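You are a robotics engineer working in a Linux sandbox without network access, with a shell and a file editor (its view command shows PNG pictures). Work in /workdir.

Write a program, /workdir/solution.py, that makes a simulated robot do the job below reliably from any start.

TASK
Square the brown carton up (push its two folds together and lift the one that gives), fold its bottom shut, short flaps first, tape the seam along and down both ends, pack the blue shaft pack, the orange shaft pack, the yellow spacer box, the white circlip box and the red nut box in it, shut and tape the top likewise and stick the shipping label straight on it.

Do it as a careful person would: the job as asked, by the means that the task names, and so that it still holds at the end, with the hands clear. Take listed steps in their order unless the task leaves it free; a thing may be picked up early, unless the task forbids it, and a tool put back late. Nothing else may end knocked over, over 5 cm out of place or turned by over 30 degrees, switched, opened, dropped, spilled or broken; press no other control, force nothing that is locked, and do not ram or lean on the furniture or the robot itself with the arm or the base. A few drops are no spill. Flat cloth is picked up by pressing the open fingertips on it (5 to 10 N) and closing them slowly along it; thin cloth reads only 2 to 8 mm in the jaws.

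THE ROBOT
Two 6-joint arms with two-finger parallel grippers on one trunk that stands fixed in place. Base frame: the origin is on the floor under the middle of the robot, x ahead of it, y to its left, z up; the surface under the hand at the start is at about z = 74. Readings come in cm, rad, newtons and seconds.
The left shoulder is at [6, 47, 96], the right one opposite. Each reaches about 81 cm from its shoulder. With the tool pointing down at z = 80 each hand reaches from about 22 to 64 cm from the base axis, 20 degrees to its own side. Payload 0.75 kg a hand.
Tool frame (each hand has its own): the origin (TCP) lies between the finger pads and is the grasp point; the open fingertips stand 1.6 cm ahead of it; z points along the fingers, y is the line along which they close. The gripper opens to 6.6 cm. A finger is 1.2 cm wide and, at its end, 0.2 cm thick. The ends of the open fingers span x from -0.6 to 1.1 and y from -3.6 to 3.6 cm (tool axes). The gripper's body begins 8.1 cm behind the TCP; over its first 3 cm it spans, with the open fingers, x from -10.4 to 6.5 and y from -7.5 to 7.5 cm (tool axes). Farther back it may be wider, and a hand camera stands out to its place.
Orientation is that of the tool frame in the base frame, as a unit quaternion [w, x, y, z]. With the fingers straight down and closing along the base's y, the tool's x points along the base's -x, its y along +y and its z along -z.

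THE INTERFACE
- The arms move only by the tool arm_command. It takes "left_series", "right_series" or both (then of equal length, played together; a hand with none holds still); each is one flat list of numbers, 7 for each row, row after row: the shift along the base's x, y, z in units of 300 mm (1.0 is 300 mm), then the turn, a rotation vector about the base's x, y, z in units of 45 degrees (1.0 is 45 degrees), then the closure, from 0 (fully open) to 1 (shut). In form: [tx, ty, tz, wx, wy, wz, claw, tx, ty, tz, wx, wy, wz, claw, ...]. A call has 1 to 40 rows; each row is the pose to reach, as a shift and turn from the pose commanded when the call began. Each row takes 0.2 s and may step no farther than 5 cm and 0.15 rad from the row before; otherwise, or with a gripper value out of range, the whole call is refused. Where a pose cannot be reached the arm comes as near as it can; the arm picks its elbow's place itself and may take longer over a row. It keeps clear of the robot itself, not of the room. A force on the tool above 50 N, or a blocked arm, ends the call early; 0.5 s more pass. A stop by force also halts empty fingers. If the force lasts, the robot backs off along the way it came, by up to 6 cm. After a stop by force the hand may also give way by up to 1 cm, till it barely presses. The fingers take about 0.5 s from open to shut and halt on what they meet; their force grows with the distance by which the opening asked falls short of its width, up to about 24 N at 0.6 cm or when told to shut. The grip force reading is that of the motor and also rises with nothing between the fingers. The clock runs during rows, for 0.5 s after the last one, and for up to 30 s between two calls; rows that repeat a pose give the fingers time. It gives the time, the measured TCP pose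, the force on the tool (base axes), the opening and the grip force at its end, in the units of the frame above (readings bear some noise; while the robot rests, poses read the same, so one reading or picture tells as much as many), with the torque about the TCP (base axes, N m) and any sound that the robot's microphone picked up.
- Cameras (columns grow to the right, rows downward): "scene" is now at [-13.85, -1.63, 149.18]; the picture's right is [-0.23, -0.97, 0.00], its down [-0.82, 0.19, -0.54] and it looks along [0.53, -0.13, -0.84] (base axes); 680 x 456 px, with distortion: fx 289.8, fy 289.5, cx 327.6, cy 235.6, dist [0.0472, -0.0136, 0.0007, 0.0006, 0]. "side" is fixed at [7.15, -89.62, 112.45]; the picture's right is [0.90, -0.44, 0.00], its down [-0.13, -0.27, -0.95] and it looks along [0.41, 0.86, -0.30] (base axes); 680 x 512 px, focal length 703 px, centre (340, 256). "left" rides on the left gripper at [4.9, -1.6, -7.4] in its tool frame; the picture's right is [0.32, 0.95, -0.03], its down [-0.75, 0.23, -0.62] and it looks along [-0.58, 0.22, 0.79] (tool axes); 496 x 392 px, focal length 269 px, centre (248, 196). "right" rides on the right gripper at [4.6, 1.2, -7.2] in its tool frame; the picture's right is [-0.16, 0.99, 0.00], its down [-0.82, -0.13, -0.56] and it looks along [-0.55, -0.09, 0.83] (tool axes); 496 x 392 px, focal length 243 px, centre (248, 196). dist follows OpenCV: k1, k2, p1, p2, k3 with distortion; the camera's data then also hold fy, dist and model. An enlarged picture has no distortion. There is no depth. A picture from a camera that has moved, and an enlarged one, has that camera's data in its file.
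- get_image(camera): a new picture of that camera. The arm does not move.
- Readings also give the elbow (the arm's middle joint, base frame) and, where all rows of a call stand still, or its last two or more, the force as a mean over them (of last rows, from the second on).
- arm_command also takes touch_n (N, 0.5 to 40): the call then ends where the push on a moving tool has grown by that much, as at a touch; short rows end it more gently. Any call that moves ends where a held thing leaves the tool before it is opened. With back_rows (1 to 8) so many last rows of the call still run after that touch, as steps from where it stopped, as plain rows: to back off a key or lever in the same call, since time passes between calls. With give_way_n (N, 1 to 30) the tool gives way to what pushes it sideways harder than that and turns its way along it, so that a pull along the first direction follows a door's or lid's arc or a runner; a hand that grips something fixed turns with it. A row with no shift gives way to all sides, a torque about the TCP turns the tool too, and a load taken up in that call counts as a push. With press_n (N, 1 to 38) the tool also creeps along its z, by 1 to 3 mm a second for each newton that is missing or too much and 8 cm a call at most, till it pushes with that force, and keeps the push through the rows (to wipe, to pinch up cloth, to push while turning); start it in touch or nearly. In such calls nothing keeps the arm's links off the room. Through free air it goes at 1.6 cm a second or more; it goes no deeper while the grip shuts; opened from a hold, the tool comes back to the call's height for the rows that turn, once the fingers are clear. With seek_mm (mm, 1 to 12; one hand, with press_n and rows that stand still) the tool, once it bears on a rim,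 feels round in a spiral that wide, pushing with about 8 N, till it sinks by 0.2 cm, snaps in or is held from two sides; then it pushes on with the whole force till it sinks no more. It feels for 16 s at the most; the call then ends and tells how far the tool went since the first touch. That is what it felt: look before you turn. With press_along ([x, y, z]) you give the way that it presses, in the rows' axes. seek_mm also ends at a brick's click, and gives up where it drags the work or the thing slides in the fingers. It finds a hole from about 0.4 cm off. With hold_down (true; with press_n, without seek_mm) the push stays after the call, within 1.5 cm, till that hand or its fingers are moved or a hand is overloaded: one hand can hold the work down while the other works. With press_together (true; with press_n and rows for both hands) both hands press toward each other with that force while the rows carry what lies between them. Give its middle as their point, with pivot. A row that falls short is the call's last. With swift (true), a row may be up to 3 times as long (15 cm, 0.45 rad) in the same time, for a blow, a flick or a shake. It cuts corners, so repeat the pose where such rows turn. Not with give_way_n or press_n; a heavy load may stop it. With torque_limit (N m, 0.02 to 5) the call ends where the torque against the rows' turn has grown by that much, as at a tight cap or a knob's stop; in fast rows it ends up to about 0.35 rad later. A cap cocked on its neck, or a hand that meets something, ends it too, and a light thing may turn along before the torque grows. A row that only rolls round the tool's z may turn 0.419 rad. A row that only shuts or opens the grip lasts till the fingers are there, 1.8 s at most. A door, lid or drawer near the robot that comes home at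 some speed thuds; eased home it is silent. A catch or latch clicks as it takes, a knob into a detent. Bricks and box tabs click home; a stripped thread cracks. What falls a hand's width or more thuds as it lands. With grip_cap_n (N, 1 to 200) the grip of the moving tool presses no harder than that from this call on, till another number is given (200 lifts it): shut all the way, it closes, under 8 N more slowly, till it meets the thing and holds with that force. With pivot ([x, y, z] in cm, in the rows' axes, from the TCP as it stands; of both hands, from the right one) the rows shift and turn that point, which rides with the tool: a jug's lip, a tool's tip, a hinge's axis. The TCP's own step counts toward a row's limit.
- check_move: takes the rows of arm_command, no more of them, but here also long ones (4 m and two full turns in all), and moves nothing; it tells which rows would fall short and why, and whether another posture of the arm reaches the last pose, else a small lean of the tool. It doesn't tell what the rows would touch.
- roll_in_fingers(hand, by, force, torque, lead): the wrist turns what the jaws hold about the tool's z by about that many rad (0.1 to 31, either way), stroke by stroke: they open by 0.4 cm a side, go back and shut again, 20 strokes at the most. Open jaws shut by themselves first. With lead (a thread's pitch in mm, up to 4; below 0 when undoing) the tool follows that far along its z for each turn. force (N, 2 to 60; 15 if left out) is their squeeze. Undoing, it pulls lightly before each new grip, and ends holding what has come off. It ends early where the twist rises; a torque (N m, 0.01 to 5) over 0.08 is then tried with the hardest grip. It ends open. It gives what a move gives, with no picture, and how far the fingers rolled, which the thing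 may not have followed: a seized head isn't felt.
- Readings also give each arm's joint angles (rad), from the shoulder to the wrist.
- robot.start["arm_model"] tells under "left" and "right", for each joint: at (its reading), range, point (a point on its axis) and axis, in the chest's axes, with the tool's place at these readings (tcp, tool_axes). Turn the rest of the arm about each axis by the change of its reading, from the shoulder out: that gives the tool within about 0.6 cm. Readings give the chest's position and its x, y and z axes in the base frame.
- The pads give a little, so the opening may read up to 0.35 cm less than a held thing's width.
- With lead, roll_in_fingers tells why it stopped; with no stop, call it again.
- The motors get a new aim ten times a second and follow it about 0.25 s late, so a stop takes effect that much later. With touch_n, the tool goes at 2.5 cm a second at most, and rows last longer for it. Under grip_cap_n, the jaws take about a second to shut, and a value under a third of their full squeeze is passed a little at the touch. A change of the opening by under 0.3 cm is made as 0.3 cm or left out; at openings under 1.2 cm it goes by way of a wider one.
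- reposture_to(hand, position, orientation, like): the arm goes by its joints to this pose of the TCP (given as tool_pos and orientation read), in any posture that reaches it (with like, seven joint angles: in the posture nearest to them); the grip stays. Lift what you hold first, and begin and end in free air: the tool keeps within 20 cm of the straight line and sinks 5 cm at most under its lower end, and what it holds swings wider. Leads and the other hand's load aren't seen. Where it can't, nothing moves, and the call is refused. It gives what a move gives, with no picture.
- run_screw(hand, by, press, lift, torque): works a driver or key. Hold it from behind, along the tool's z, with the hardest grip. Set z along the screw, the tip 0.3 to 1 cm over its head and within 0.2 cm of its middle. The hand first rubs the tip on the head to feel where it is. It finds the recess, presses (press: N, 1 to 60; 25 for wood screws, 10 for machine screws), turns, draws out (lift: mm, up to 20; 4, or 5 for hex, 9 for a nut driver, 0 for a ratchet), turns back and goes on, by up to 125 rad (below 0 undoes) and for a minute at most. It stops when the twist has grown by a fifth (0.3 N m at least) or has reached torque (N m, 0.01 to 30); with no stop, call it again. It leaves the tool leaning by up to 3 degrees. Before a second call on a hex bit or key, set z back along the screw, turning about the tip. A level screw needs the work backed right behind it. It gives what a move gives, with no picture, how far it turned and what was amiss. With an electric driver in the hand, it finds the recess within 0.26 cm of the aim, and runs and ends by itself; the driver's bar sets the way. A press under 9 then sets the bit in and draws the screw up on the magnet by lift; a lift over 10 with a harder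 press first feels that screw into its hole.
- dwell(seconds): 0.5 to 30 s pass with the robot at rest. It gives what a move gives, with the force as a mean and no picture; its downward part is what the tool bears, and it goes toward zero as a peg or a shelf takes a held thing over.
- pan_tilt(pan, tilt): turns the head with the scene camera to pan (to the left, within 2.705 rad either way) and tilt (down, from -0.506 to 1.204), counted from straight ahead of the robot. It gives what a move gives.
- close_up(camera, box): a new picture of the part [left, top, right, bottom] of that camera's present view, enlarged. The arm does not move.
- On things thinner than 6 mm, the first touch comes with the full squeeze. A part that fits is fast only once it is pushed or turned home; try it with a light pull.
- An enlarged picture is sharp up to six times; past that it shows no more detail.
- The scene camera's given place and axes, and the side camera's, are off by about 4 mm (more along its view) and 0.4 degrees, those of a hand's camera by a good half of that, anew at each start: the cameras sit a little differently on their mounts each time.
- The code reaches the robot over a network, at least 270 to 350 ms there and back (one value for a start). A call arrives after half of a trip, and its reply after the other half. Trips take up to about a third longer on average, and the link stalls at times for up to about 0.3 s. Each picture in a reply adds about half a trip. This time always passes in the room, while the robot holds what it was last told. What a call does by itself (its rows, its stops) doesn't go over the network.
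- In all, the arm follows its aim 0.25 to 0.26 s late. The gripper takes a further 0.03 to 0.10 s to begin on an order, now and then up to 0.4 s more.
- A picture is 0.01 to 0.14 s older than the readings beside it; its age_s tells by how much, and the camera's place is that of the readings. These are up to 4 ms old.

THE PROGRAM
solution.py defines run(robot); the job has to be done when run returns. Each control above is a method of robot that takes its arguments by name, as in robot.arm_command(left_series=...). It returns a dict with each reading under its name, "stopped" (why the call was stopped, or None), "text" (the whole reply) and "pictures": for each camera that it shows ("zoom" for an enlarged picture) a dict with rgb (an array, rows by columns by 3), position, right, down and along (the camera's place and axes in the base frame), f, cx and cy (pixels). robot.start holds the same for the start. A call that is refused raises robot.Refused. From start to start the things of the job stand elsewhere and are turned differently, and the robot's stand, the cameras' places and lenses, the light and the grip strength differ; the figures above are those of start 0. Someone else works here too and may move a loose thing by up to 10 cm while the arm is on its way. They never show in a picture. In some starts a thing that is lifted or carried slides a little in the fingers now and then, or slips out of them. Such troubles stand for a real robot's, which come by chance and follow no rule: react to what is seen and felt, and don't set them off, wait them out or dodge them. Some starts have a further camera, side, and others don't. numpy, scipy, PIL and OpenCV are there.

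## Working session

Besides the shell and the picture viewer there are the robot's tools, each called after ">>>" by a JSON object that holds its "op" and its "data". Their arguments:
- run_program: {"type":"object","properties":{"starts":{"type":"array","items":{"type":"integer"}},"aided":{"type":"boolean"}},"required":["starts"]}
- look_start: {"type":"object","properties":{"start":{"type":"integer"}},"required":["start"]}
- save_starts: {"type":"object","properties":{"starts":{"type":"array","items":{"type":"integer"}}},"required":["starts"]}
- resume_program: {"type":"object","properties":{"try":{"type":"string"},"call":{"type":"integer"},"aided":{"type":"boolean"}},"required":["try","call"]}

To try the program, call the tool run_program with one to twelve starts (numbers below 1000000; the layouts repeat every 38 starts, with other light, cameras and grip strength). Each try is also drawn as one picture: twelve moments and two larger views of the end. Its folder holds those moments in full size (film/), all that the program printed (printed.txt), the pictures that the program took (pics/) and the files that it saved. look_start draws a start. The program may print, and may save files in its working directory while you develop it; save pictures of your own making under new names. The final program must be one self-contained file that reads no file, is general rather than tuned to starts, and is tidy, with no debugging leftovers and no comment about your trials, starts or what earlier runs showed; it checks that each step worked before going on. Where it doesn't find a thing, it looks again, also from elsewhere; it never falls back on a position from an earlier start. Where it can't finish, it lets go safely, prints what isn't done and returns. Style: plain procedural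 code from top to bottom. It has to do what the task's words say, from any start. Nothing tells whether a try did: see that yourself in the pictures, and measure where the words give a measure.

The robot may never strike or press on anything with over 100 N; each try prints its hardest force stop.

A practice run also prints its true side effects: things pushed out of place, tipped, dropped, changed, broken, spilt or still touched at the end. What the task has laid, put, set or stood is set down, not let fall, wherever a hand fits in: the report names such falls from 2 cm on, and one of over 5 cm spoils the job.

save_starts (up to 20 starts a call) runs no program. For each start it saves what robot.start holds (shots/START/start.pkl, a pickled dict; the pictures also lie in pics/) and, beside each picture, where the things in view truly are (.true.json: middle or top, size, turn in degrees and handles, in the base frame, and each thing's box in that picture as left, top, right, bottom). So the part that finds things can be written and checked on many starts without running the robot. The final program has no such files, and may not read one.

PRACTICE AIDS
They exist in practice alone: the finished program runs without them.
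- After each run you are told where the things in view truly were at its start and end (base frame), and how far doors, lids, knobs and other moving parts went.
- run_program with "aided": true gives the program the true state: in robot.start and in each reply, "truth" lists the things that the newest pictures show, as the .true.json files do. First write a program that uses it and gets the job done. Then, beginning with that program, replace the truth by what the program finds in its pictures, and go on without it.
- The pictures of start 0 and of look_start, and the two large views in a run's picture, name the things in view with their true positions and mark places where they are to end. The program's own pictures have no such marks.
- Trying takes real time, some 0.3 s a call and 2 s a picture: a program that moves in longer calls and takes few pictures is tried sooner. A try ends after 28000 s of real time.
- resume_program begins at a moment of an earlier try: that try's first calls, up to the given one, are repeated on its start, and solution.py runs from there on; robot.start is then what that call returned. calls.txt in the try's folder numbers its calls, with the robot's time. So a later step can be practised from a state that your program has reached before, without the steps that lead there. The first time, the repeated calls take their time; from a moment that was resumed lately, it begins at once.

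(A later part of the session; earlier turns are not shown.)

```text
truly, at the end (base frame, cm): brown carton middle [50.4, 33.7, 91.3], turned -103.0 degrees; blue shaft pack middle [66.9, 10.7, 76.3], turned 87.0 degrees; brown carton inside top [59.1, 31.7, 93.9], turned -103.0 degrees; orange shaft pack middle [68.2, -20.2, 76.3], turned -88.0 degrees; yellow spacer box middle [34.3, 21.1, 76.7], turned 40.0 degrees; white circlip box middle [42.2, 34.2, 76.7], turned -139.0 degrees; red nut box middle [51.0, 41.7, 76.7], turned -150.0 degrees; shipping label middle [54.0, 30.7, 82.4], turned -102.0 degrees; brown carton front bottom flap middle [54.4, 32.8, 99.0], turned to 35.6 degrees (shut 90.0, open 0.0); brown carton left bottom flap middle [61.3, 41.1, 94.4], turned to 85.6 degrees (shut 90.0, open 0.0); brown carton left wall middle [61.2, 45.3, 89.6], turned to 89.9 degrees (shut 90.0, open 0.0); brown carton front top flap middle [48.5, 34.1, 82.4], turned to 0.2 degrees (shut 90.0, open 0.0); brown carton back bottom flap middle [65.5, 30.3, 96.5], turned to 34.4 degrees (shut 90.0, open 0.0); brown carton left top flap middle [59.3, 45.6, 81.0], turned to 1.4 degrees (shut 90.0, open 0.0)
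truly, parts that move: brown carton front bottom flap turns from 90 (shut) to 0 (open) degrees: 0 at the start, 0 to 72.8 on the way, 35.6 at the end; brown carton left bottom flap turns from 90 (shut) to 0 (open) degrees: 0 at the start, -14.3 to 103.1 on the way, 85.6 at the end; brown carton back bottom flap turns from 90 (shut) to 0 (open) degrees: 0 at the start, -0.3 to 73.2 on the way, 34.4 at the end; brown carton left wall turns from 90 (shut) to 0 (open) degrees: 2 at the start, 2 to 99.3 on the way, 89.9 at the end; brown carton back wall turns from 90 (shut) to 0 (open) degrees: 178 at the start, 45 to 178 on the way, 90.1 at the end; brown carton front top flap turns from 90 (shut) to 0 (open) degrees: 0 at the start, 0 to 0.2 on the way, 0.2 at the end; brown carton left top flap turns from 90 (shut) to 0 (open) degrees: 0 at the start, -0.6 to 1.4 on the way, 1.4 at the end; brown carton back top flap turns from 90 (shut) to 0 (open) degrees: 0 at the start, 0 to 8.2 on the way, 0.3 at the end
Trouble in shutting and taping its bottom: stopped in row 10 (right hand): the arm was blocked; the commanded pose is now the measured one.
Trouble in shutting and taping its bottom: the carton is not as expected.
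Trouble in shutting and taping its bottom: the carton is not as expected.
Trouble in shutting and taping its bottom: the carton is not as expected.
Trouble in shutting and taping its bottom: the carton is not as expected.
Trouble in shutting and taping its bottom: the carton is not as expected.
Trouble in shutting and taping its bottom: the carton is not as expected.
Trouble in shutting and taping its bottom: the carton is not as expected.
Not done: shutting and taping its bottom, bringing it to the packing place, turning it over, spreading its flaps, packing the blue shaft pack, packing the orange shaft pack, packing the yellow spacer box, packing the white circlip box, packing the red nut box, bringing it back to the taping place, shutting and taping its top, putting the tape gun back, sticking the label on.

start 172: the program ran to its end; ended at 1963 s after 799 calls; force stops 0; side effects: none; picture: runs/126_start172/film.png
truly, at the start (base frame, cm): brown carton middle [44.3, -0.7, 74.1], turned -92.0 degrees; blue shaft pack middle [64.3, -24.6, 75.1], turned -84.0 degrees; brown carton inside top [39.8, -0.5, 82.2], turned -92.0 degrees; orange shaft pack middle [63.7, 7.4, 75.1], turned -90.0 degrees; yellow spacer box middle [42.9, 37.6, 75.4], turned 138.0 degrees; white circlip box middle [30.3, 18.5, 75.4], turned 103.0 degrees; red nut box middle [43.8, 28.4, 75.4], turned 12.0 degrees; shipping label middle [54.1, 31.2, 81.2], turned -89.0 degrees; brown carton back bottom flap middle [34.6, -16.3, 75.0], turned to 0.0 degrees (shut 90.0, open 0.0); brown carton front bottom flap middle [35.2, -0.3, 74.1], turned to 0.0 degrees (shut 90.0, open 0.0); brown carton back wall middle [43.7, -16.6, 75.0], turned to 178.0 degrees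 (shut 90.0, open 0.0); brown carton right bottom flap middle [34.7, -21.8, 74.3], turned to -0.0 degrees (shut 90.0, open 0.0); brown carton left bottom flap middle [35.8, 5.2, 74.7], turned to 0.0 degrees (shut 90.0, open 0.0); label feeder middle [56.7, 31.2, 77.4], turned -89.0 degrees; brown carton right wall middle [43.5, -22.2, 74.3], turned to 2.0 degrees (shut 90.0, open 0.0); brown carton left wall middle [44.5, 4.8, 74.7], turned to 2.0 degrees (shut 90.0, open 0.0)
truly, at the end (base frame, cm): brown carton middle [44.8, -12.6, 79.1], turned -52.0 degrees; blue shaft pack middle [36.0, -19.5, 76.0], turned 127.0 degrees; brown carton inside top [38.3, -17.7, 74.7], turned -52.0 degrees; orange shaft pack middle [40.2, -15.9, 76.0], turned -52.0 degrees; yellow spacer box middle [43.7, -24.4, 79.2], turned 128.0 degrees; white circlip box middle [33.3, -10.9, 79.2], turned -52.0 degrees; red nut box middle [38.7, -17.9, 79.2], turned 128.0 degrees; shipping label middle [41.3, -15.4, 84.4], turned -141.0 degrees
truly, parts that move: brown carton back bottom flap turns from 90 (shut) to 0 (open) degrees: 0 at the start, -1.8 to 90.3 on the way, 90 at the end; brown carton front bottom flap turns from 90 (shut) to 0 (open) degrees: 0 at the start, -1.5 to 90.3 on the way, 90 at the end; brown carton back wall turns from 90 (shut) to 0 (open) degrees: 178 at the start, 45 to 178 on the way, 89.1 at the end; brown carton right bottom flap turns from 90 (shut) to 0 (open) degrees: -0 at the start, -10 to 113.3 on the way, 89.7 at the end; brown carton left bottom flap turns from 90 (shut) to 0 (open) degrees: 0 at the start, -14.4 to 106.1 on the way, 89.7 at the end; brown carton right wall turns from 90 (shut) to 0 (open) degrees: 2 at the start, 2 to 135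 on the way, 90.9 at the end; brown carton left wall turns from 90 (shut) to 0 (open) degrees: 2 at the start, 2 to 98.2 on the way, 90.9 at the end; brown carton back top flap turns from 90 (shut) to 0 (open) degrees: 0 at the start, -10 to 90.3 on the way, 90.2 at the end
Trouble in shutting and taping its bottom: stopped in row 10 (right hand): the arm was blocked; the commanded pose is now the measured one.
Trouble in shutting and taping its bottom: the carton is not as expected.

start 173: the program ran to its end; ended at 1827 s after 749 calls; force stops 0; side effects: none; picture: runs/126_start173/film.png
truly, at the start (base frame, cm): brown carton middle [48.4, -5.8, 73.6], turned -93.0 degrees; blue shaft pack middle [67.6, 14.1, 74.7], turned -85.0 degrees; brown carton inside top [43.9, -5.6, 81.8], turned -93.0 degrees; orange shaft pack middle [70.0, -17.9, 74.7], turned -90.0 degrees; yellow spacer box middle [33.0, 18.1, 75.1], turned -167.0 degrees; white circlip box middle [37.0, 27.0, 75.1], turned -19.0 degrees; red nut box middle [37.2, 37.3, 75.1], turned 32.0 degrees; shipping label middle [50.6, 33.3, 80.8], turned -114.0 degrees; brown carton front bottom flap middle [39.2, -5.3, 73.6], turned to 0.0 degrees (shut 90.0, open 0.0); brown carton back bottom flap middle [38.5, -21.3, 74.6], turned to 0.0 degrees (shut 90.0, open 0.0); brown carton left bottom flap middle [39.9, 0.1, 74.3], turned to 0.0 degrees (shut 90.0, open 0.0); brown carton back wall middle [47.6, -21.7, 74.6], turned to 178.0 degrees (shut 90.0, open 0.0); brown carton left wall middle [48.6, -0.3, 74.3], turned to 2.0 degrees (shut 90.0, open 0.0); brown carton front top flap middle [57.5, -6.2, 73.6], turned to 0.0 degrees (shut 90.0, open 0.0); brown carton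 left top flap middle [57.3, -0.7, 74.3], turned to 0.0 degrees (shut 90.0, open 0.0); brown carton back top flap middle [56.7, -22.2, 74.6], turned to 0.0 degrees (shut 90.0, open 0.0)
truly, at the end (base frame, cm): brown carton middle [47.7, -11.0, 78.7], turned -52.0 degrees; blue shaft pack middle [43.5, -13.9, 75.6], turned -51.0 degrees; brown carton inside top [41.2, -16.0, 74.2], turned -52.0 degrees; orange shaft pack middle [39.1, -17.4, 75.6], turned -52.0 degrees; yellow spacer box middle [46.7, -22.6, 78.8], turned -52.0 degrees; white circlip box middle [36.1, -9.3, 78.8], turned -52.0 degrees; red nut box middle [41.5, -15.9, 78.8], turned -52.0 degrees; shipping label middle [44.2, -13.6, 84.0], turned -141.0 degrees
truly, parts that move: brown carton front bottom flap turns from 90 (shut) to 0 (open) degrees: 0 at the start, 0 to 90.3 on the way, 90 at the end; brown carton back bottom flap turns from 90 (shut) to 0 (open) degrees: 0 at the start, 0 to 90.3 on the way, 90 at the end; brown carton left bottom flap turns from 90 (shut) to 0 (open) degrees: 0 at the start, -14.8 to 102.7 on the way, 89.7 at the end; brown carton back wall turns from 90 (shut) to 0 (open) degrees: 178 at the start, 45 to 178 on the way, 89.3 at the end; brown carton left wall turns from 90 (shut) to 0 (open) degrees: 2 at the start, 2 to 99.1 on the way, 90.7 at the end; brown carton front top flap turns from 90 (shut) to 0 (open) degrees: 0 at the start, -10.2 to 90.3 on the way, 90.2 at the end; brown carton left top flap turns from 90 (shut) to 0 (open) degrees: 0 at the start, -14.6 to 103.2 on the way, 89.9 at the end; brown carton back top flap turns from 90 (shut) to 0 (open) degrees: 0 at the start, -10.1 to 90.3 on the way, 90.1 at the end

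start 174: the program ran to its end; ended at 1664 s after 670 calls; force stops 0; side effects: none; picture: runs/126_start174/film.png
truly, at the start (base frame, cm): brown carton middle [47.5, -6.9, 75.3], turned -87.0 degrees; blue shaft pack middle [65.3, -20.6, 76.4], turned 86.0 degrees; brown carton inside top [43.1, -7.2, 83.5], turned -87.0 degrees; orange shaft pack middle [60.6, 10.5, 76.4], turned -60.0 degrees; yellow spacer box middle [36.1, 25.3, 76.8], turned -159.0 degrees; white circlip box middle [31.7, 15.5, 76.8], turned -173.0 degrees; red nut box middle [46.2, 31.1, 76.8], turned -108.0 degrees; shipping label middle [58.0, 30.3, 82.5], turned -80.0 degrees; brown carton front bottom flap middle [38.4, -7.4, 75.3], turned to 0.0 degrees (shut 90.0, open 0.0); brown carton left bottom flap middle [38.5, -1.9, 76.0], turned to 0.0 degrees (shut 90.0, open 0.0); brown carton back bottom flap middle [39.3, -23.4, 76.3], turned to 0.0 degrees (shut 90.0, open 0.0); brown carton left wall middle [47.2, -1.4, 76.0], turned to 2.0 degrees (shut 90.0, open 0.0); brown carton back wall middle [48.4, -22.9, 76.3], turned to 178.0 degrees (shut 90.0, open 0.0); brown carton front top flap middle [56.6, -6.4, 75.3], turned to 0.0 degrees (shut 90.0, open 0.0); brown carton left top flap middle [55.9, -0.9, 76.0], turned to 0.0 degrees (shut 90.0, open 0.0); brown carton back top flap middle [57.5, -22.4, 76.3], turned to 0.0 degrees (shut 90.0, open 0.0)
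truly, at the end (base frame, cm): brown carton middle [43.3, -12.4, 80.4], turned -52.0 degrees; blue shaft pack middle [38.9, -15.5, 77.3], turned 127.0 degrees; brown carton inside top [36.8, -17.4, 75.9], turned -52.0 degrees; orange shaft pack middle [34.4, -18.7, 77.3], turned -48.0 degrees; yellow spacer box middle [41.9, -24.0, 80.5], turned 128.0 degrees; white circlip box middle [31.5, -10.6, 80.5], turned 127.0 degrees; red nut box middle [36.6, -17.3, 80.5], turned 128.0 degrees; shipping label middle [39.6, -14.7, 85.7], turned -141.0 degrees
truly, parts that move: brown carton front bottom flap turns from 90 (shut) to 0 (open) degrees: 0 at the start, 0 to 90.3 on the way, 90 at the end; brown carton left bottom flap turns from 90 (shut) to 0 (open) degrees: 0 at the start, -14.5 to 102.8 on the way, 89.7 at the end; brown carton back bottom flap turns from 90 (shut) to 0 (open) degrees: 0 at the start, -0.2 to 90.3 on the way, 90 at the end; brown carton left wall turns from 90 (shut) to 0 (open) degrees: 2 at the start, 2 to 110.2 on the way, 92.1 at the end; brown carton back wall turns from 90 (shut) to 0 (open) degrees: 178 at the start, 45 to 178 on the way, 87.9 at the end; brown carton front top flap turns from 90 (shut) to 0 (open) degrees: 0 at the start, -9.5 to 90.3 on the way, 90.2 at the end; brown carton left top flap turns from 90 (shut) to 0 (open) degrees: 0 at the start, -15.4 to 103.6 on the way, 89.9 at the end; brown carton back top flap turns from 90 (shut) to 0 (open) degrees: 0 at the start, -11.6 to 90.3 on the way, 90.1 at the end

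start 175: the program ran to its end; ended at 1795 s after 700 calls; force stops 0; side effects: none; picture: runs/126_start175/film.png
truly, at the start (base frame, cm): brown carton middle [35.7, -3.5, 74.0], turned -93.0 degrees; blue shaft pack middle [53.2, -27.7, 75.0], turned -88.0 degrees; brown carton inside top [31.3, -3.3, 82.2], turned -93.0 degrees; orange shaft pack middle [56.5, 6.9, 75.0], turned 76.0 degrees; yellow spacer box middle [31.8, 19.6, 75.6], turned 159.0 degrees; white circlip box middle [31.5, 32.9, 75.6], turned -97.0 degrees; red nut box middle [48.6, 15.8, 75.7], turned 86.0 degrees; shipping label middle [44.4, 34.0, 81.1], turned -86.0 degrees; brown carton front bottom flap middle [26.6, -3.1, 74.0], turned to 0.0 degrees (shut 90.0, open 0.0); brown carton left bottom flap middle [27.2, 2.4, 74.7], turned to 0.0 degrees (shut 90.0, open 0.0); brown carton left wall middle [36.0, 2.0, 74.7], turned to 2.0 degrees (shut 90.0, open 0.0); brown carton back bottom flap middle [25.9, -19.1, 74.9], turned to 0.0 degrees (shut 90.0, open 0.0); label feeder middle [47.0, 34.1, 77.4], turned -86.0 degrees; brown carton back wall middle [35.0, -19.5, 74.9], turned to 178.0 degrees (shut 90.0, open 0.0); brown carton front top flap middle [44.8, -3.9, 74.0], turned to 0.0 degrees (shut 90.0, open 0.0); brown carton left top flap middle [44.7, 1.6, 74.7], turned to 0.0 degrees (shut 90.0, open 0.0)
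truly, at the end (base frame, cm): brown carton middle [41.7, -12.4, 79.0], turned -52.0 degrees; blue shaft pack middle [37.5, -15.4, 75.9], turned 127.0 degrees; brown carton inside top [35.3, -17.4, 74.6], turned -52.0 degrees; orange shaft pack middle [33.1, -18.6, 75.9], turned 128.0 degrees; yellow spacer box middle [30.2, -10.2, 79.3], turned -53.0 degrees; white circlip box middle [40.6, -24.0, 79.3], turned -52.0 degrees; red nut box middle [35.3, -17.5, 79.3], turned -52.0 degrees; shipping label middle [38.2, -15.0, 84.3], turned -142.0 degrees; red tape gun middle [39.8, -50.1, 76.5], turned 28.0 degrees
truly, parts that move: brown carton front bottom flap turns from 90 (shut) to 0 (open) degrees: 0 at the start, 0 to 90.3 on the way, 90 at the end; brown carton left bottom flap turns from 90 (shut) to 0 (open) degrees: 0 at the start, -15.9 to 105 on the way, 89.7 at the end; brown carton left wall turns from 90 (shut) to 0 (open) degrees: 2 at the start, 2 to 99.1 on the way, 92 at the end; brown carton back bottom flap turns from 90 (shut) to 0 (open) degrees: 0 at the start, 0 to 90.3 on the way, 90 at the end; brown carton back wall turns from 90 (shut) to 0 (open) degrees: 178 at the start, 45 to 178 on the way, 88 at the end; brown carton front top flap turns from 90 (shut) to 0 (open) degrees: 0 at the start, -9.7 to 90.3 on the way, 90.3 at the end; brown carton left top flap turns from 90 (shut) to 0 (open) degrees: 0 at the start, -15.4 to 105.2 on the way, 90 at the end; brown carton right bottom flap turns from 90 (shut) to 0 (open) degrees: -0 at the start, -10.5 to 109.5 on the way, 89.7 at the end
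Trouble in making room: the yellow spacer box was moved.

start 177: the program ran to its end; ended at 1011 s after 400 calls; force stops 0; side effects: none; picture: runs/126_start177/film.png
truly, at the start (base frame, cm): brown carton middle [41.4, -7.2, 75.1], turned -65.0 degrees; blue shaft pack middle [70.2, -19.2, 76.2], turned 103.0 degrees; brown carton inside top [37.4, -9.1, 83.3], turned -65.0 degrees; orange shaft pack middle [64.6, 9.0, 76.2], turned 129.0 degrees; yellow spacer box middle [33.1, 22.7, 76.8], turned -73.0 degrees; white circlip box middle [47.1, 17.5, 76.8], turned -128.0 degrees; red nut box middle [45.2, 27.7, 76.8], turned -94.0 degrees; shipping label middle [58.1, 30.2, 82.3], turned -57.0 degrees; brown carton left bottom flap middle [31.2, -5.9, 75.8], turned to 0.0 degrees (shut 90.0, open 0.0); brown carton front bottom flap middle [33.1, -11.0, 75.1], turned to 0.0 degrees (shut 90.0, open 0.0); brown carton left wall middle [39.1, -2.2, 75.8], turned to 2.0 degrees (shut 90.0, open 0.0); brown carton left top flap middle [47.0, 1.5, 75.8], turned to 0.0 degrees (shut 90.0, open 0.0); brown carton back bottom flap middle [39.9, -25.5, 76.1], turned to 0.0 degrees (shut 90.0, open 0.0); brown carton front top flap middle [49.7, -3.3, 75.1], turned to 0.0 degrees (shut 90.0, open 0.0); brown carton back wall middle [48.2, -21.7, 76.1], turned to 178.0 degrees (shut 90.0, open 0.0); brown carton right bottom flap middle [42.5, -30.4, 75.4], turned to -0.0 degrees (shut 90.0, open 0.0)
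truly, at the end (base frame, cm): brown carton middle [58.6, -3.1, 88.8], turned 176.0 degrees; blue shaft pack middle [70.2, -19.2, 76.2], turned 103.0 degrees; brown carton inside top [50.8, 1.9, 88.8], turned 176.0 degrees; orange shaft pack middle [64.6, 9.0, 76.2], turned 129.0 degrees; yellow spacer box middle [33.1, 22.7, 76.8], turned -73.0 degrees; white circlip box middle [47.1, 17.5, 76.8], turned -128.0 degrees; red nut box middle [45.2, 27.7, 76.8], turned -94.0 degrees; shipping label middle [58.1, 30.2, 82.3], turned -57.0 degrees
truly, parts that move: brown carton left bottom flap turns from 90 (shut) to 0 (open) degrees: 0 at the start, -16.3 to 102.1 on the way, 86.5 at the end; brown carton front bottom flap turns from 90 (shut) to 0 (open) degrees: 0 at the start, 0 to 74 on the way, 32.4 at the end; brown carton left wall turns from 90 (shut) to 0 (open) degrees: 2 at the start, 2 to 99 on the way, 90.2 at the end; brown carton left top flap turns from 90 (shut) to 0 (open) degrees: 0 at the start, 0 to 1.7 on the way, 1.1 at the end; brown carton back bottom flap turns from 90 (shut) to 0 (open) degrees: 0 at the start, 0 to 72.3 on the way, 39.2 at the end; brown carton front top flap turns from 90 (shut) to 0 (open) degrees: 0 at the start, 0 to 0.5 on the way, 0.3 at the end; brown carton back wall turns from 90 (shut) to 0 (open) degrees: 178 at the start, 45 to 178 on the way, 89.8 at the end; brown carton right bottom flap turns from 90 (shut) to 0 (open) degrees: -0 at the start, -14.6 to 111.9 on the way, 85.7 at the end
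Trouble in shutting and taping its bottom: stopped in row 10 (right hand): the arm was blocked; the commanded pose is now the measured one.
Trouble in shutting and taping its bottom: the carton is not as expected.
Trouble in shutting and taping its bottom: the carton is not as expected.
Trouble in shutting and taping its bottom: the carton is not as expected.
Trouble in shutting and taping its bottom: the carton is not as expected.
Trouble in shutting and taping its bottom: the carton is not as expected.
Trouble in shutting and taping its bottom: the carton is not as expected.
Trouble in shutting and taping its bottom: the carton is not as expected.
Not done: shutting and taping its bottom, bringing it to the packing place, turning it over, spreading its flaps, packing the blue shaft pack, packing the orange shaft pack, packing the yellow spacer box, packing the white circlip box, packing the red nut box, bringing it back to the taping place, shutting and taping its top, putting the tape gun back, sticking the label on.

start 178: the program ran to its end; ended at 887 s after 378 calls; force stops 0; side effects: none; picture: runs/126_start178/film.png
truly, at the start (base frame, cm): brown carton middle [39.4, -7.4, 74.7], turned -94.0 degrees; blue shaft pack middle [66.0, -14.9, 75.8], turned 107.0 degrees; brown carton inside top [35.0, -7.1, 82.9], turned -94.0 degrees; orange shaft pack middle [66.0, 17.5, 75.8], turned 0.0 degrees; yellow spacer box middle [42.8, 18.3, 76.4], turned -54.0 degrees; white circlip box middle [48.0, 26.4, 76.4], turned 93.0 degrees; red nut box middle [32.9, 30.2, 76.4], turned 121.0 degrees; shipping label middle [58.0, 26.8, 81.9], turned -82.0 degrees; brown carton front bottom flap middle [30.3, -6.8, 74.7], turned to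 0.0 degrees (shut 90.0, open 0.0); brown carton left bottom flap middle [31.1, -1.3, 75.4], turned to 0.0 degrees (shut 90.0, open 0.0); brown carton left wall middle [39.8, -1.9, 75.4], turned to 2.0 degrees (shut 90.0, open 0.0); brown carton left top flap middle [48.5, -2.4, 75.4], turned to 0.0 degrees (shut 90.0, open 0.0); brown carton front top flap middle [48.5, -8.0, 74.7], turned to 0.0 degrees (shut 90.0, open 0.0); brown carton back bottom flap middle [29.3, -22.7, 75.7], turned to 0.0 degrees (shut 90.0, open 0.0); brown carton back wall middle [38.4, -23.3, 75.7], turned to 178.0 degrees (shut 90.0, open 0.0); brown carton back top flap middle [47.5, -23.9, 75.7], turned to 0.0 degrees (shut 90.0, open 0.0)
truly, at the end (base frame, cm): brown carton middle [52.1, 176.1, 16.9], turned 109.0 degrees; blue shaft pack middle [66.0, -14.9, 75.8], turned 107.0 degrees; brown carton inside top [47.9, 174.7, 8.7], turned 109.0 degrees; orange shaft pack middle [66.0, 17.5, 75.8], turned 0.0 degrees; yellow spacer box middle [37.4, 38.2, 76.4], turned 120.0 degrees; white circlip box middle [44.3, 26.2, 76.4], turned 93.0 degrees; red nut box middle [32.9, 30.2, 76.4], turned 121.0 degrees; shipping label middle [58.0, 26.8, 81.9], turned -82.0 degrees; red tape gun middle [53.1, -52.9, 77.3], turned 62.0 degrees
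truly, parts that move: brown carton front bottom flap turns from 90 (shut) to 0 (open) degrees: 0 at the start, 0 to 73.6 on the way, 32.7 at the end; brown carton left bottom flap turns from 90 (shut) to 0 (open) degrees: 0 at the start, -15 to 103.1 on the way, 85.9 at the end; brown carton left wall turns from 90 (shut) to 0 (open) degrees: 2 at the start, 2 to 98.9 on the way, 89.8 at the end; brown carton left top flap turns from 90 (shut) to 0 (open) degrees: 0 at the start, 0 to 0.1 on the way, 0.1 at the end; brown carton front top flap turns from 90 (shut) to 0 (open) degrees: 0 at the start, 0 to 1.1 on the way, 1.1 at the end; brown carton back bottom flap turns from 90 (shut) to 0 (open) degrees: 0 at the start, 0 to 72.9 on the way, 39.1 at the end; brown carton back wall turns from 90 (shut) to 0 (open) degrees: 178 at the start, 45 to 178 on the way, 90.2 at the end; brown carton back top flap turns from 90 (shut) to 0 (open) degrees: 0 at the start, 0 to 0.4 on the way, 0.4 at the end
Trouble in making room: stopped in row 6 (left hand): the held thing left the tool; the commanded pose is now the measured one.
Trouble in shutting and taping its bottom: stopped in row 10 (right hand): the arm was blocked; the commanded pose is now the measured one.
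Trouble in shutting and taping its bottom: the carton is not as expected.
Trouble in shutting and taping its bottom: the carton is not as expected.
Trouble in shutting and taping its bottom: the carton is not as expected.
Trouble in shutting and taping its bottom: the carton is not as expected.
Trouble in shutting and taping its bottom: the carton is not as expected.
Trouble in shutting and taping its bottom: the carton is not as expected.
Trouble in shutting and taping its bottom: the carton is not as expected.
Not done: shutting and taping its bottom, bringing it to the packing place, turning it over, spreading its flaps, packing the blue shaft pack, packing the orange shaft pack, packing the yellow spacer box, packing the white circlip box, packing the red nut box, bringing it back to the taping place, shutting and taping its top, putting the tape gun back, sticking the label on.

start 179: the program ran to its end; ended at 1631 s after 667 calls; force stops 0; side effects: none; picture: runs/126_start179/film.png
truly, at the start (base frame, cm): brown carton middle [37.6, -14.5, 73.9], turned -91.0 degrees; blue shaft pack middle [59.6, -3.9, 75.0], turned -72.0 degrees; brown carton inside top [33.1, -14.4, 82.1], turned -91.0 degrees; orange shaft pack middle [58.2, -29.7, 75.0], turned -89.0 degrees; yellow spacer box middle [46.3, 10.0, 75.3], turned 172.0 degrees; white circlip box middle [46.1, 19.9, 75.3], turned -110.0 degrees; red nut box middle [31.6, 7.2, 75.5], turned -167.0 degrees; shipping label middle [63.0, 15.8, 81.1], turned -91.0 degrees; brown carton left bottom flap middle [28.9, -8.8, 74.6], turned to 0.0 degrees (shut 90.0, open 0.0); brown carton left wall middle [37.7, -9.0, 74.6], turned to 2.0 degrees (shut 90.0, open 0.0); brown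 carton front bottom flap middle [28.4, -14.3, 73.9], turned to 0.0 degrees (shut 90.0, open 0.0); brown carton left top flap middle [46.4, -9.2, 74.6], turned to 0.0 degrees (shut 90.0, open 0.0); brown carton front top flap middle [46.7, -14.7, 73.9], turned to 0.0 degrees (shut 90.0, open 0.0); brown carton back bottom flap middle [28.1, -30.3, 74.9], turned to 0.0 degrees (shut 90.0, open 0.0); brown carton back wall middle [37.2, -30.5, 74.9], turned to 178.0 degrees (shut 90.0, open 0.0); brown carton back top flap middle [46.3, -30.7, 74.9], turned to 0.0 degrees (shut 90.0, open 0.0)
truly, at the end (base frame, cm): brown carton middle [43.3, -12.4, 79.0], turned -53.0 degrees; blue shaft pack middle [39.1, -15.7, 75.9], turned -53.0 degrees; brown carton inside top [36.8, -17.3, 74.5], turned -53.0 degrees; orange shaft pack middle [35.0, -18.8, 75.9], turned 126.0 degrees; yellow spacer box middle [42.0, -24.1, 79.1], turned -53.0 degrees; white circlip box middle [31.8, -10.5, 79.1], turned 127.0 degrees; red nut box middle [37.0, -17.1, 79.1], turned 127.0 degrees; shipping label middle [40.0, -14.8, 84.3], turned -142.0 degrees; red tape gun middle [46.2, -59.8, 76.5], turned 67.0 degrees
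truly, parts that move: brown carton left bottom flap turns from 90 (shut) to 0 (open) degrees: 0 at the start, -15.3 to 104.8 on the way, 89.7 at the end; brown carton left wall turns from 90 (shut) to 0 (open) degrees: 2 at the start, 2 to 97.8 on the way, 90.7 at the end; brown carton front bottom flap turns from 90 (shut) to 0 (open) degrees: 0 at the start, -0.1 to 90.3 on the way, 90 at the end; brown carton left top flap turns from 90 (shut) to 0 (open) degrees: 0 at the start, -15.2 to 102.9 on the way, 89.9 at the end; brown carton front top flap turns from 90 (shut) to 0 (open) degrees: 0 at the start, -9.3 to 90.3 on the way, 90.2 at the end; brown carton back bottom flap turns from 90 (shut) to 0 (open) degrees: 0 at the start, -0.4 to 90.3 on the way, 90 at the end; brown carton back wall turns from 90 (shut) to 0 (open) degrees: 178 at the start, 45 to 178 on the way, 89.3 at the end; brown carton back top flap turns from 90 (shut) to 0 (open) degrees: 0 at the start, -9.9 to 90.3 on the way, 90.1 at the end

start 180: the program ran to its end; ended at 1692 s after 705 calls; force stops 1, the hardest at 50 N; side effects: none; picture: runs/126_start180/film.png
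truly, at the start (base frame, cm): brown carton middle [41.9, 2.9, 74.5], turned -89.0 degrees; blue shaft pack middle [59.0, 10.3, 75.5], turned 95.0 degrees; brown carton inside top [37.5, 2.8, 82.6], turned -89.0 degrees; orange shaft pack middle [62.3, -17.7, 75.5], turned -96.0 degrees; yellow spacer box middle [39.1, 34.8, 75.9], turned 21.0 degrees; white circlip box middle [30.5, 29.1, 75.9], turned 78.0 degrees; red nut box middle [47.6, 24.7, 75.9], turned -15.0 degrees; shipping label middle [50.9, 36.1, 81.6], turned -89.0 degrees; brown carton back bottom flap middle [33.2, -13.3, 75.4], turned to 0.0 degrees (shut 90.0, open 0.0); brown carton back wall middle [42.3, -13.1, 75.4], turned to 178.0 degrees (shut 90.0, open 0.0); brown carton front bottom flap middle [32.8, 2.7, 74.5], turned to 0.0 degrees (shut 90.0, open 0.0); label feeder middle [53.5, 36.1, 77.8], turned -89.0 degrees; brown carton left bottom flap middle [33.1, 8.2, 75.1], turned to 0.0 degrees (shut 90.0, open 0.0); brown carton right bottom flap middle [33.7, -18.8, 74.7], turned to -0.0 degrees (shut 90.0, open 0.0); brown carton left wall middle [41.8, 8.4, 75.1], turned to 2.0 degrees (shut 90.0, open 0.0); brown carton right wall middle [42.4, -18.7, 74.7], turned to 2.0 degrees (shut 90.0, open 0.0)
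truly, at the end (base frame, cm): brown carton middle [43.9, -11.8, 79.5], turned -52.0 degrees; blue shaft pack middle [35.4, -18.4, 76.4], turned 127.0 degrees; brown carton inside top [37.5, -16.8, 75.1], turned -52.0 degrees; orange shaft pack middle [39.5, -15.3, 76.4], turned -49.0 degrees; yellow spacer box middle [42.8, -23.3, 79.6], turned -51.0 degrees; white circlip box middle [32.4, -10.2, 79.6], turned -52.0 degrees; red nut box middle [37.5, -16.6, 79.6], turned 129.0 degrees; shipping label middle [40.3, -14.2, 84.8], turned -141.0 degrees; red tape gun middle [45.9, -44.0, 77.0], turned -23.0 degrees
truly, parts that move: brown carton back bottom flap turns from 90 (shut) to 0 (open) degrees: 0 at the start, -0.4 to 90.3 on the way, 90 at the end; brown carton back wall turns from 90 (shut) to 0 (open) degrees: 178 at the start, 45 to 178 on the way, 89.4 at the end; brown carton front bottom flap turns from 90 (shut) to 0 (open) degrees: 0 at the start, -0.2 to 90.3 on the way, 90 at the end; brown carton left bottom flap turns from 90 (shut) to 0 (open) degrees: 0 at the start, -14.5 to 101.6 on the way, 89.7 at the end; brown carton right bottom flap turns from 90 (shut) to 0 (open) degrees: -0 at the start, -10.2 to 106.7 on the way, 89.7 at the end; brown carton left wall turns from 90 (shut) to 0 (open) degrees: 2 at the start, 2 to 99.9 on the way, 90.6 at the end; brown carton right wall turns from 90 (shut) to 0 (open) degrees: 2 at the start, 2 to 135 on the way, 90.6 at the end; brown carton back top flap turns from 90 (shut) to 0 (open) degrees: 0 at the start, -9.8 to 90.3 on the way, 90.1 at the end
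Trouble in shutting and taping its bottom: stopped in row 10 (right hand): the force on the tool passed its limit at 50 N (the readings are from after the stop); the commanded pose is now the measured one.
```

```bash
cd /workdir; for s in 170 177; do echo "== $s"; tail -62 runs/126_start$s/calls.txt | head -48 | awk '{printf "%s:%s:%s ", $1,$2,substr($4,1,3)}'; echo; ls runs/126_start$s/pics | grep png | sort -n | tail -30 | tr '\n' ' '; echo; done; grep -h -E 'blocked' runs/1[012]*/log.txt | grep TROUBLE | cut -c1-230
```

```text
== 170
266:621.6:arm 267:623.2:arm 268:623.6:clo 269:628.7:clo 270:646.0:clo 271:649.0:arm 272:650.3:arm 273:652.0:arm 274:653.2:arm 275:654.9:arm 276:656.1:arm 277:657.7:arm 278:659.0:arm 279:660.7:arm 280:661.0:clo 281:666.0:clo 282:683.5:clo 283:686.6:arm 284:687.9:arm 285:689.5:arm 286:690.8:arm 287:692.4:arm 288:693.6:arm 289:695.2:arm 290:696.5:arm 291:698.1:arm 292:698.5:clo 293:703.5:clo 294:721.2:clo 295:724.1:arm 296:725.4:arm 297:727.0:arm 298:728.2:arm 299:729.9:arm 300:731.2:arm 301:732.8:arm 302:734.1:arm 303:735.8:arm 304:736.2:clo 305:741.2:clo 306:759.7:clo 307:762.4:arm 308:763.7:arm 309:765.3:arm 310:766.6:arm 311:768.3:arm 312:769.5:arm 313:771.2:arm 
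218_zoom.png 221_right.png 223_right.png 234_zoom.png 242_zoom.png 243_zoom.png 247_zoom.png 254_zoom.png 260_zoom.png 284_zoom.png 285_zoom.png 286_zoom.png 297_zoom.png 298_zoom.png 299_zoom.png 310_zoom.png 311_zoom.png 312_zoom.png 323_zoom.png 324_zoom.png 325_zoom.png 336_zoom.png 337_zoom.png 338_zoom.png 349_zoom.png 350_zoom.png 351_zoom.png 362_zoom.png 363_zoom.png 364_zoom.png 
== 177
339:829.9:arm 340:831.6:arm 341:832.0:clo 342:836.9:clo 343:853.2:clo 344:856.0:arm 345:857.2:arm 346:858.9:arm 347:860.1:arm 348:861.8:arm 349:863.1:arm 350:864.8:arm 351:866.1:arm 352:867.8:arm 353:868.2:clo 354:873.0:clo 355:889.3:clo 356:892.2:arm 357:893.6:arm 358:895.3:arm 359:896.5:arm 360:898.2:arm 361:899.5:arm 362:901.2:arm 363:902.5:arm 364:904.1:arm 365:904.5:clo 366:909.0:clo 367:924.9:clo 368:927.7:arm 369:929.0:arm 370:930.7:arm 371:932.0:arm 372:933.8:arm 373:935.1:arm 374:936.8:arm 375:938.1:arm 376:939.7:arm 377:940.1:clo 378:944.7:clo 379:960.5:clo 380:963.3:arm 381:964.6:arm 382:966.3:arm 383:967.6:arm 384:969.4:arm 385:970.8:arm 386:972.5:arm 
298_zoom.png 302_right.png 304_right.png 315_zoom.png 324_zoom.png 325_zoom.png 328_zoom.png 335_zoom.png 342_zoom.png 364_zoom.png 365_zoom.png 367_zoom.png 377_zoom.png 378_zoom.png 379_zoom.png 390_zoom.png 391_zoom.png 392_zoom.png 403_zoom.png 404_zoom.png 405_zoom.png 415_zoom.png 416_zoom.png 418_zoom.png 428_zoom.png 429_zoom.png 430_zoom.png 441_zoom.png 442_zoom.png 443_zoom.png 
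375 TROUBLE stopped in row 9 (left hand): the arm was blocked (hand on something outside); the commanded pose is now the measured one (seal:1979 carry_by_ends:2032 along:1448 move:492 follow:370 go_on_after:389)
299 TROUBLE stopped in row 10 (right hand): the arm was blocked; the commanded pose is now the measured one (seal:2045 fold_shut:1689 press_long_flaps_down:1657 leave_long_flap:1652 move:505 follow:373 go_on_after:402)
475 TROUBLE stopped in row 5 (right hand): the arm was blocked; the commanded pose is now the measured one (pack:2518 travel:586 travel_to_posture:578 follow:373 go_on_after:402)
503 TROUBLE stopped in row 3 (right hand): the arm was blocked; the commanded pose is now the measured one (pack:2518 travel:586 travel_to_posture:578 follow:373 go_on_after:402)
672 TROUBLE stopped in row 6 (left hand): the arm was blocked (hand on something outside); the commanded pose is now the measured one (seal:2050 fold_shut:1692 draw_long_flaps_over:1644 along:1470 move:505 follow:373 go_on_after:4
705 TROUBLE stopped in row 6 (left hand): the arm was blocked (hand on something outside); the commanded pose is now the measured one (seal:2050 fold_shut:1692 draw_long_flaps_over:1644 along:1470 move:505 follow:373 go_on_after:4
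736 TROUBLE stopped in row 6 (left hand): the arm was blocked (hand on something outside); the commanded pose is now the measured one (seal:2050 fold_shut:1692 draw_long_flaps_over:1644 along:1470 move:505 follow:373 go_on_after:4
273 TROUBLE stopped in row 9 (left hand): the arm was blocked (hand on something outside); the commanded pose is now the measured one (seal:2050 fold_shut:1692 draw_long_flaps_over:1644 along:1470 move:505 follow:373 go_on_after:4
528 TROUBLE stopped in row 4 (left hand): the arm was blocked; the commanded pose is now the measured one (pack:2642 put_in:2615 travel:591 travel_to_posture:583 follow:378 go_on_after:407)
419 TROUBLE stopped in row 7 (right hand): the arm was blocked; the commanded pose is now the measured one (pack:2642 put_in:2605 travel:591 travel_to_posture:583 follow:378 go_on_after:407)
253 TROUBLE stopped in row 12 (left hand): the arm was blocked (hand on something outside); the commanded pose is now the measured one (seal:2112 fold_shut:1722 draw_long_flaps_over:1674 along:1497 move:510 follow:378 go_on_after:
298 TROUBLE stopped in row 15 (left hand): the arm was blocked (hand on something outside); the commanded pose is now the measured one (seal:2112 fold_shut:1722 draw_long_flaps_over:1674 along:1497 move:510 follow:378 go_on_after:
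254 TROUBLE stopped in row 14 (left hand): the arm was blocked (hand on something outside); the commanded pose is now the measured one (seal:2112 fold_shut:1722 draw_long_flaps_over:1674 along:1497 move:510 follow:378 go_on_after:
489 TROUBLE stopped in row 7 (right hand): the arm was blocked; the commanded pose is now the measured one (pack:2649 put_in:2610 take:1851 lift:1835 rise:1819 move:511 follow:379 go_on_after:408)
```

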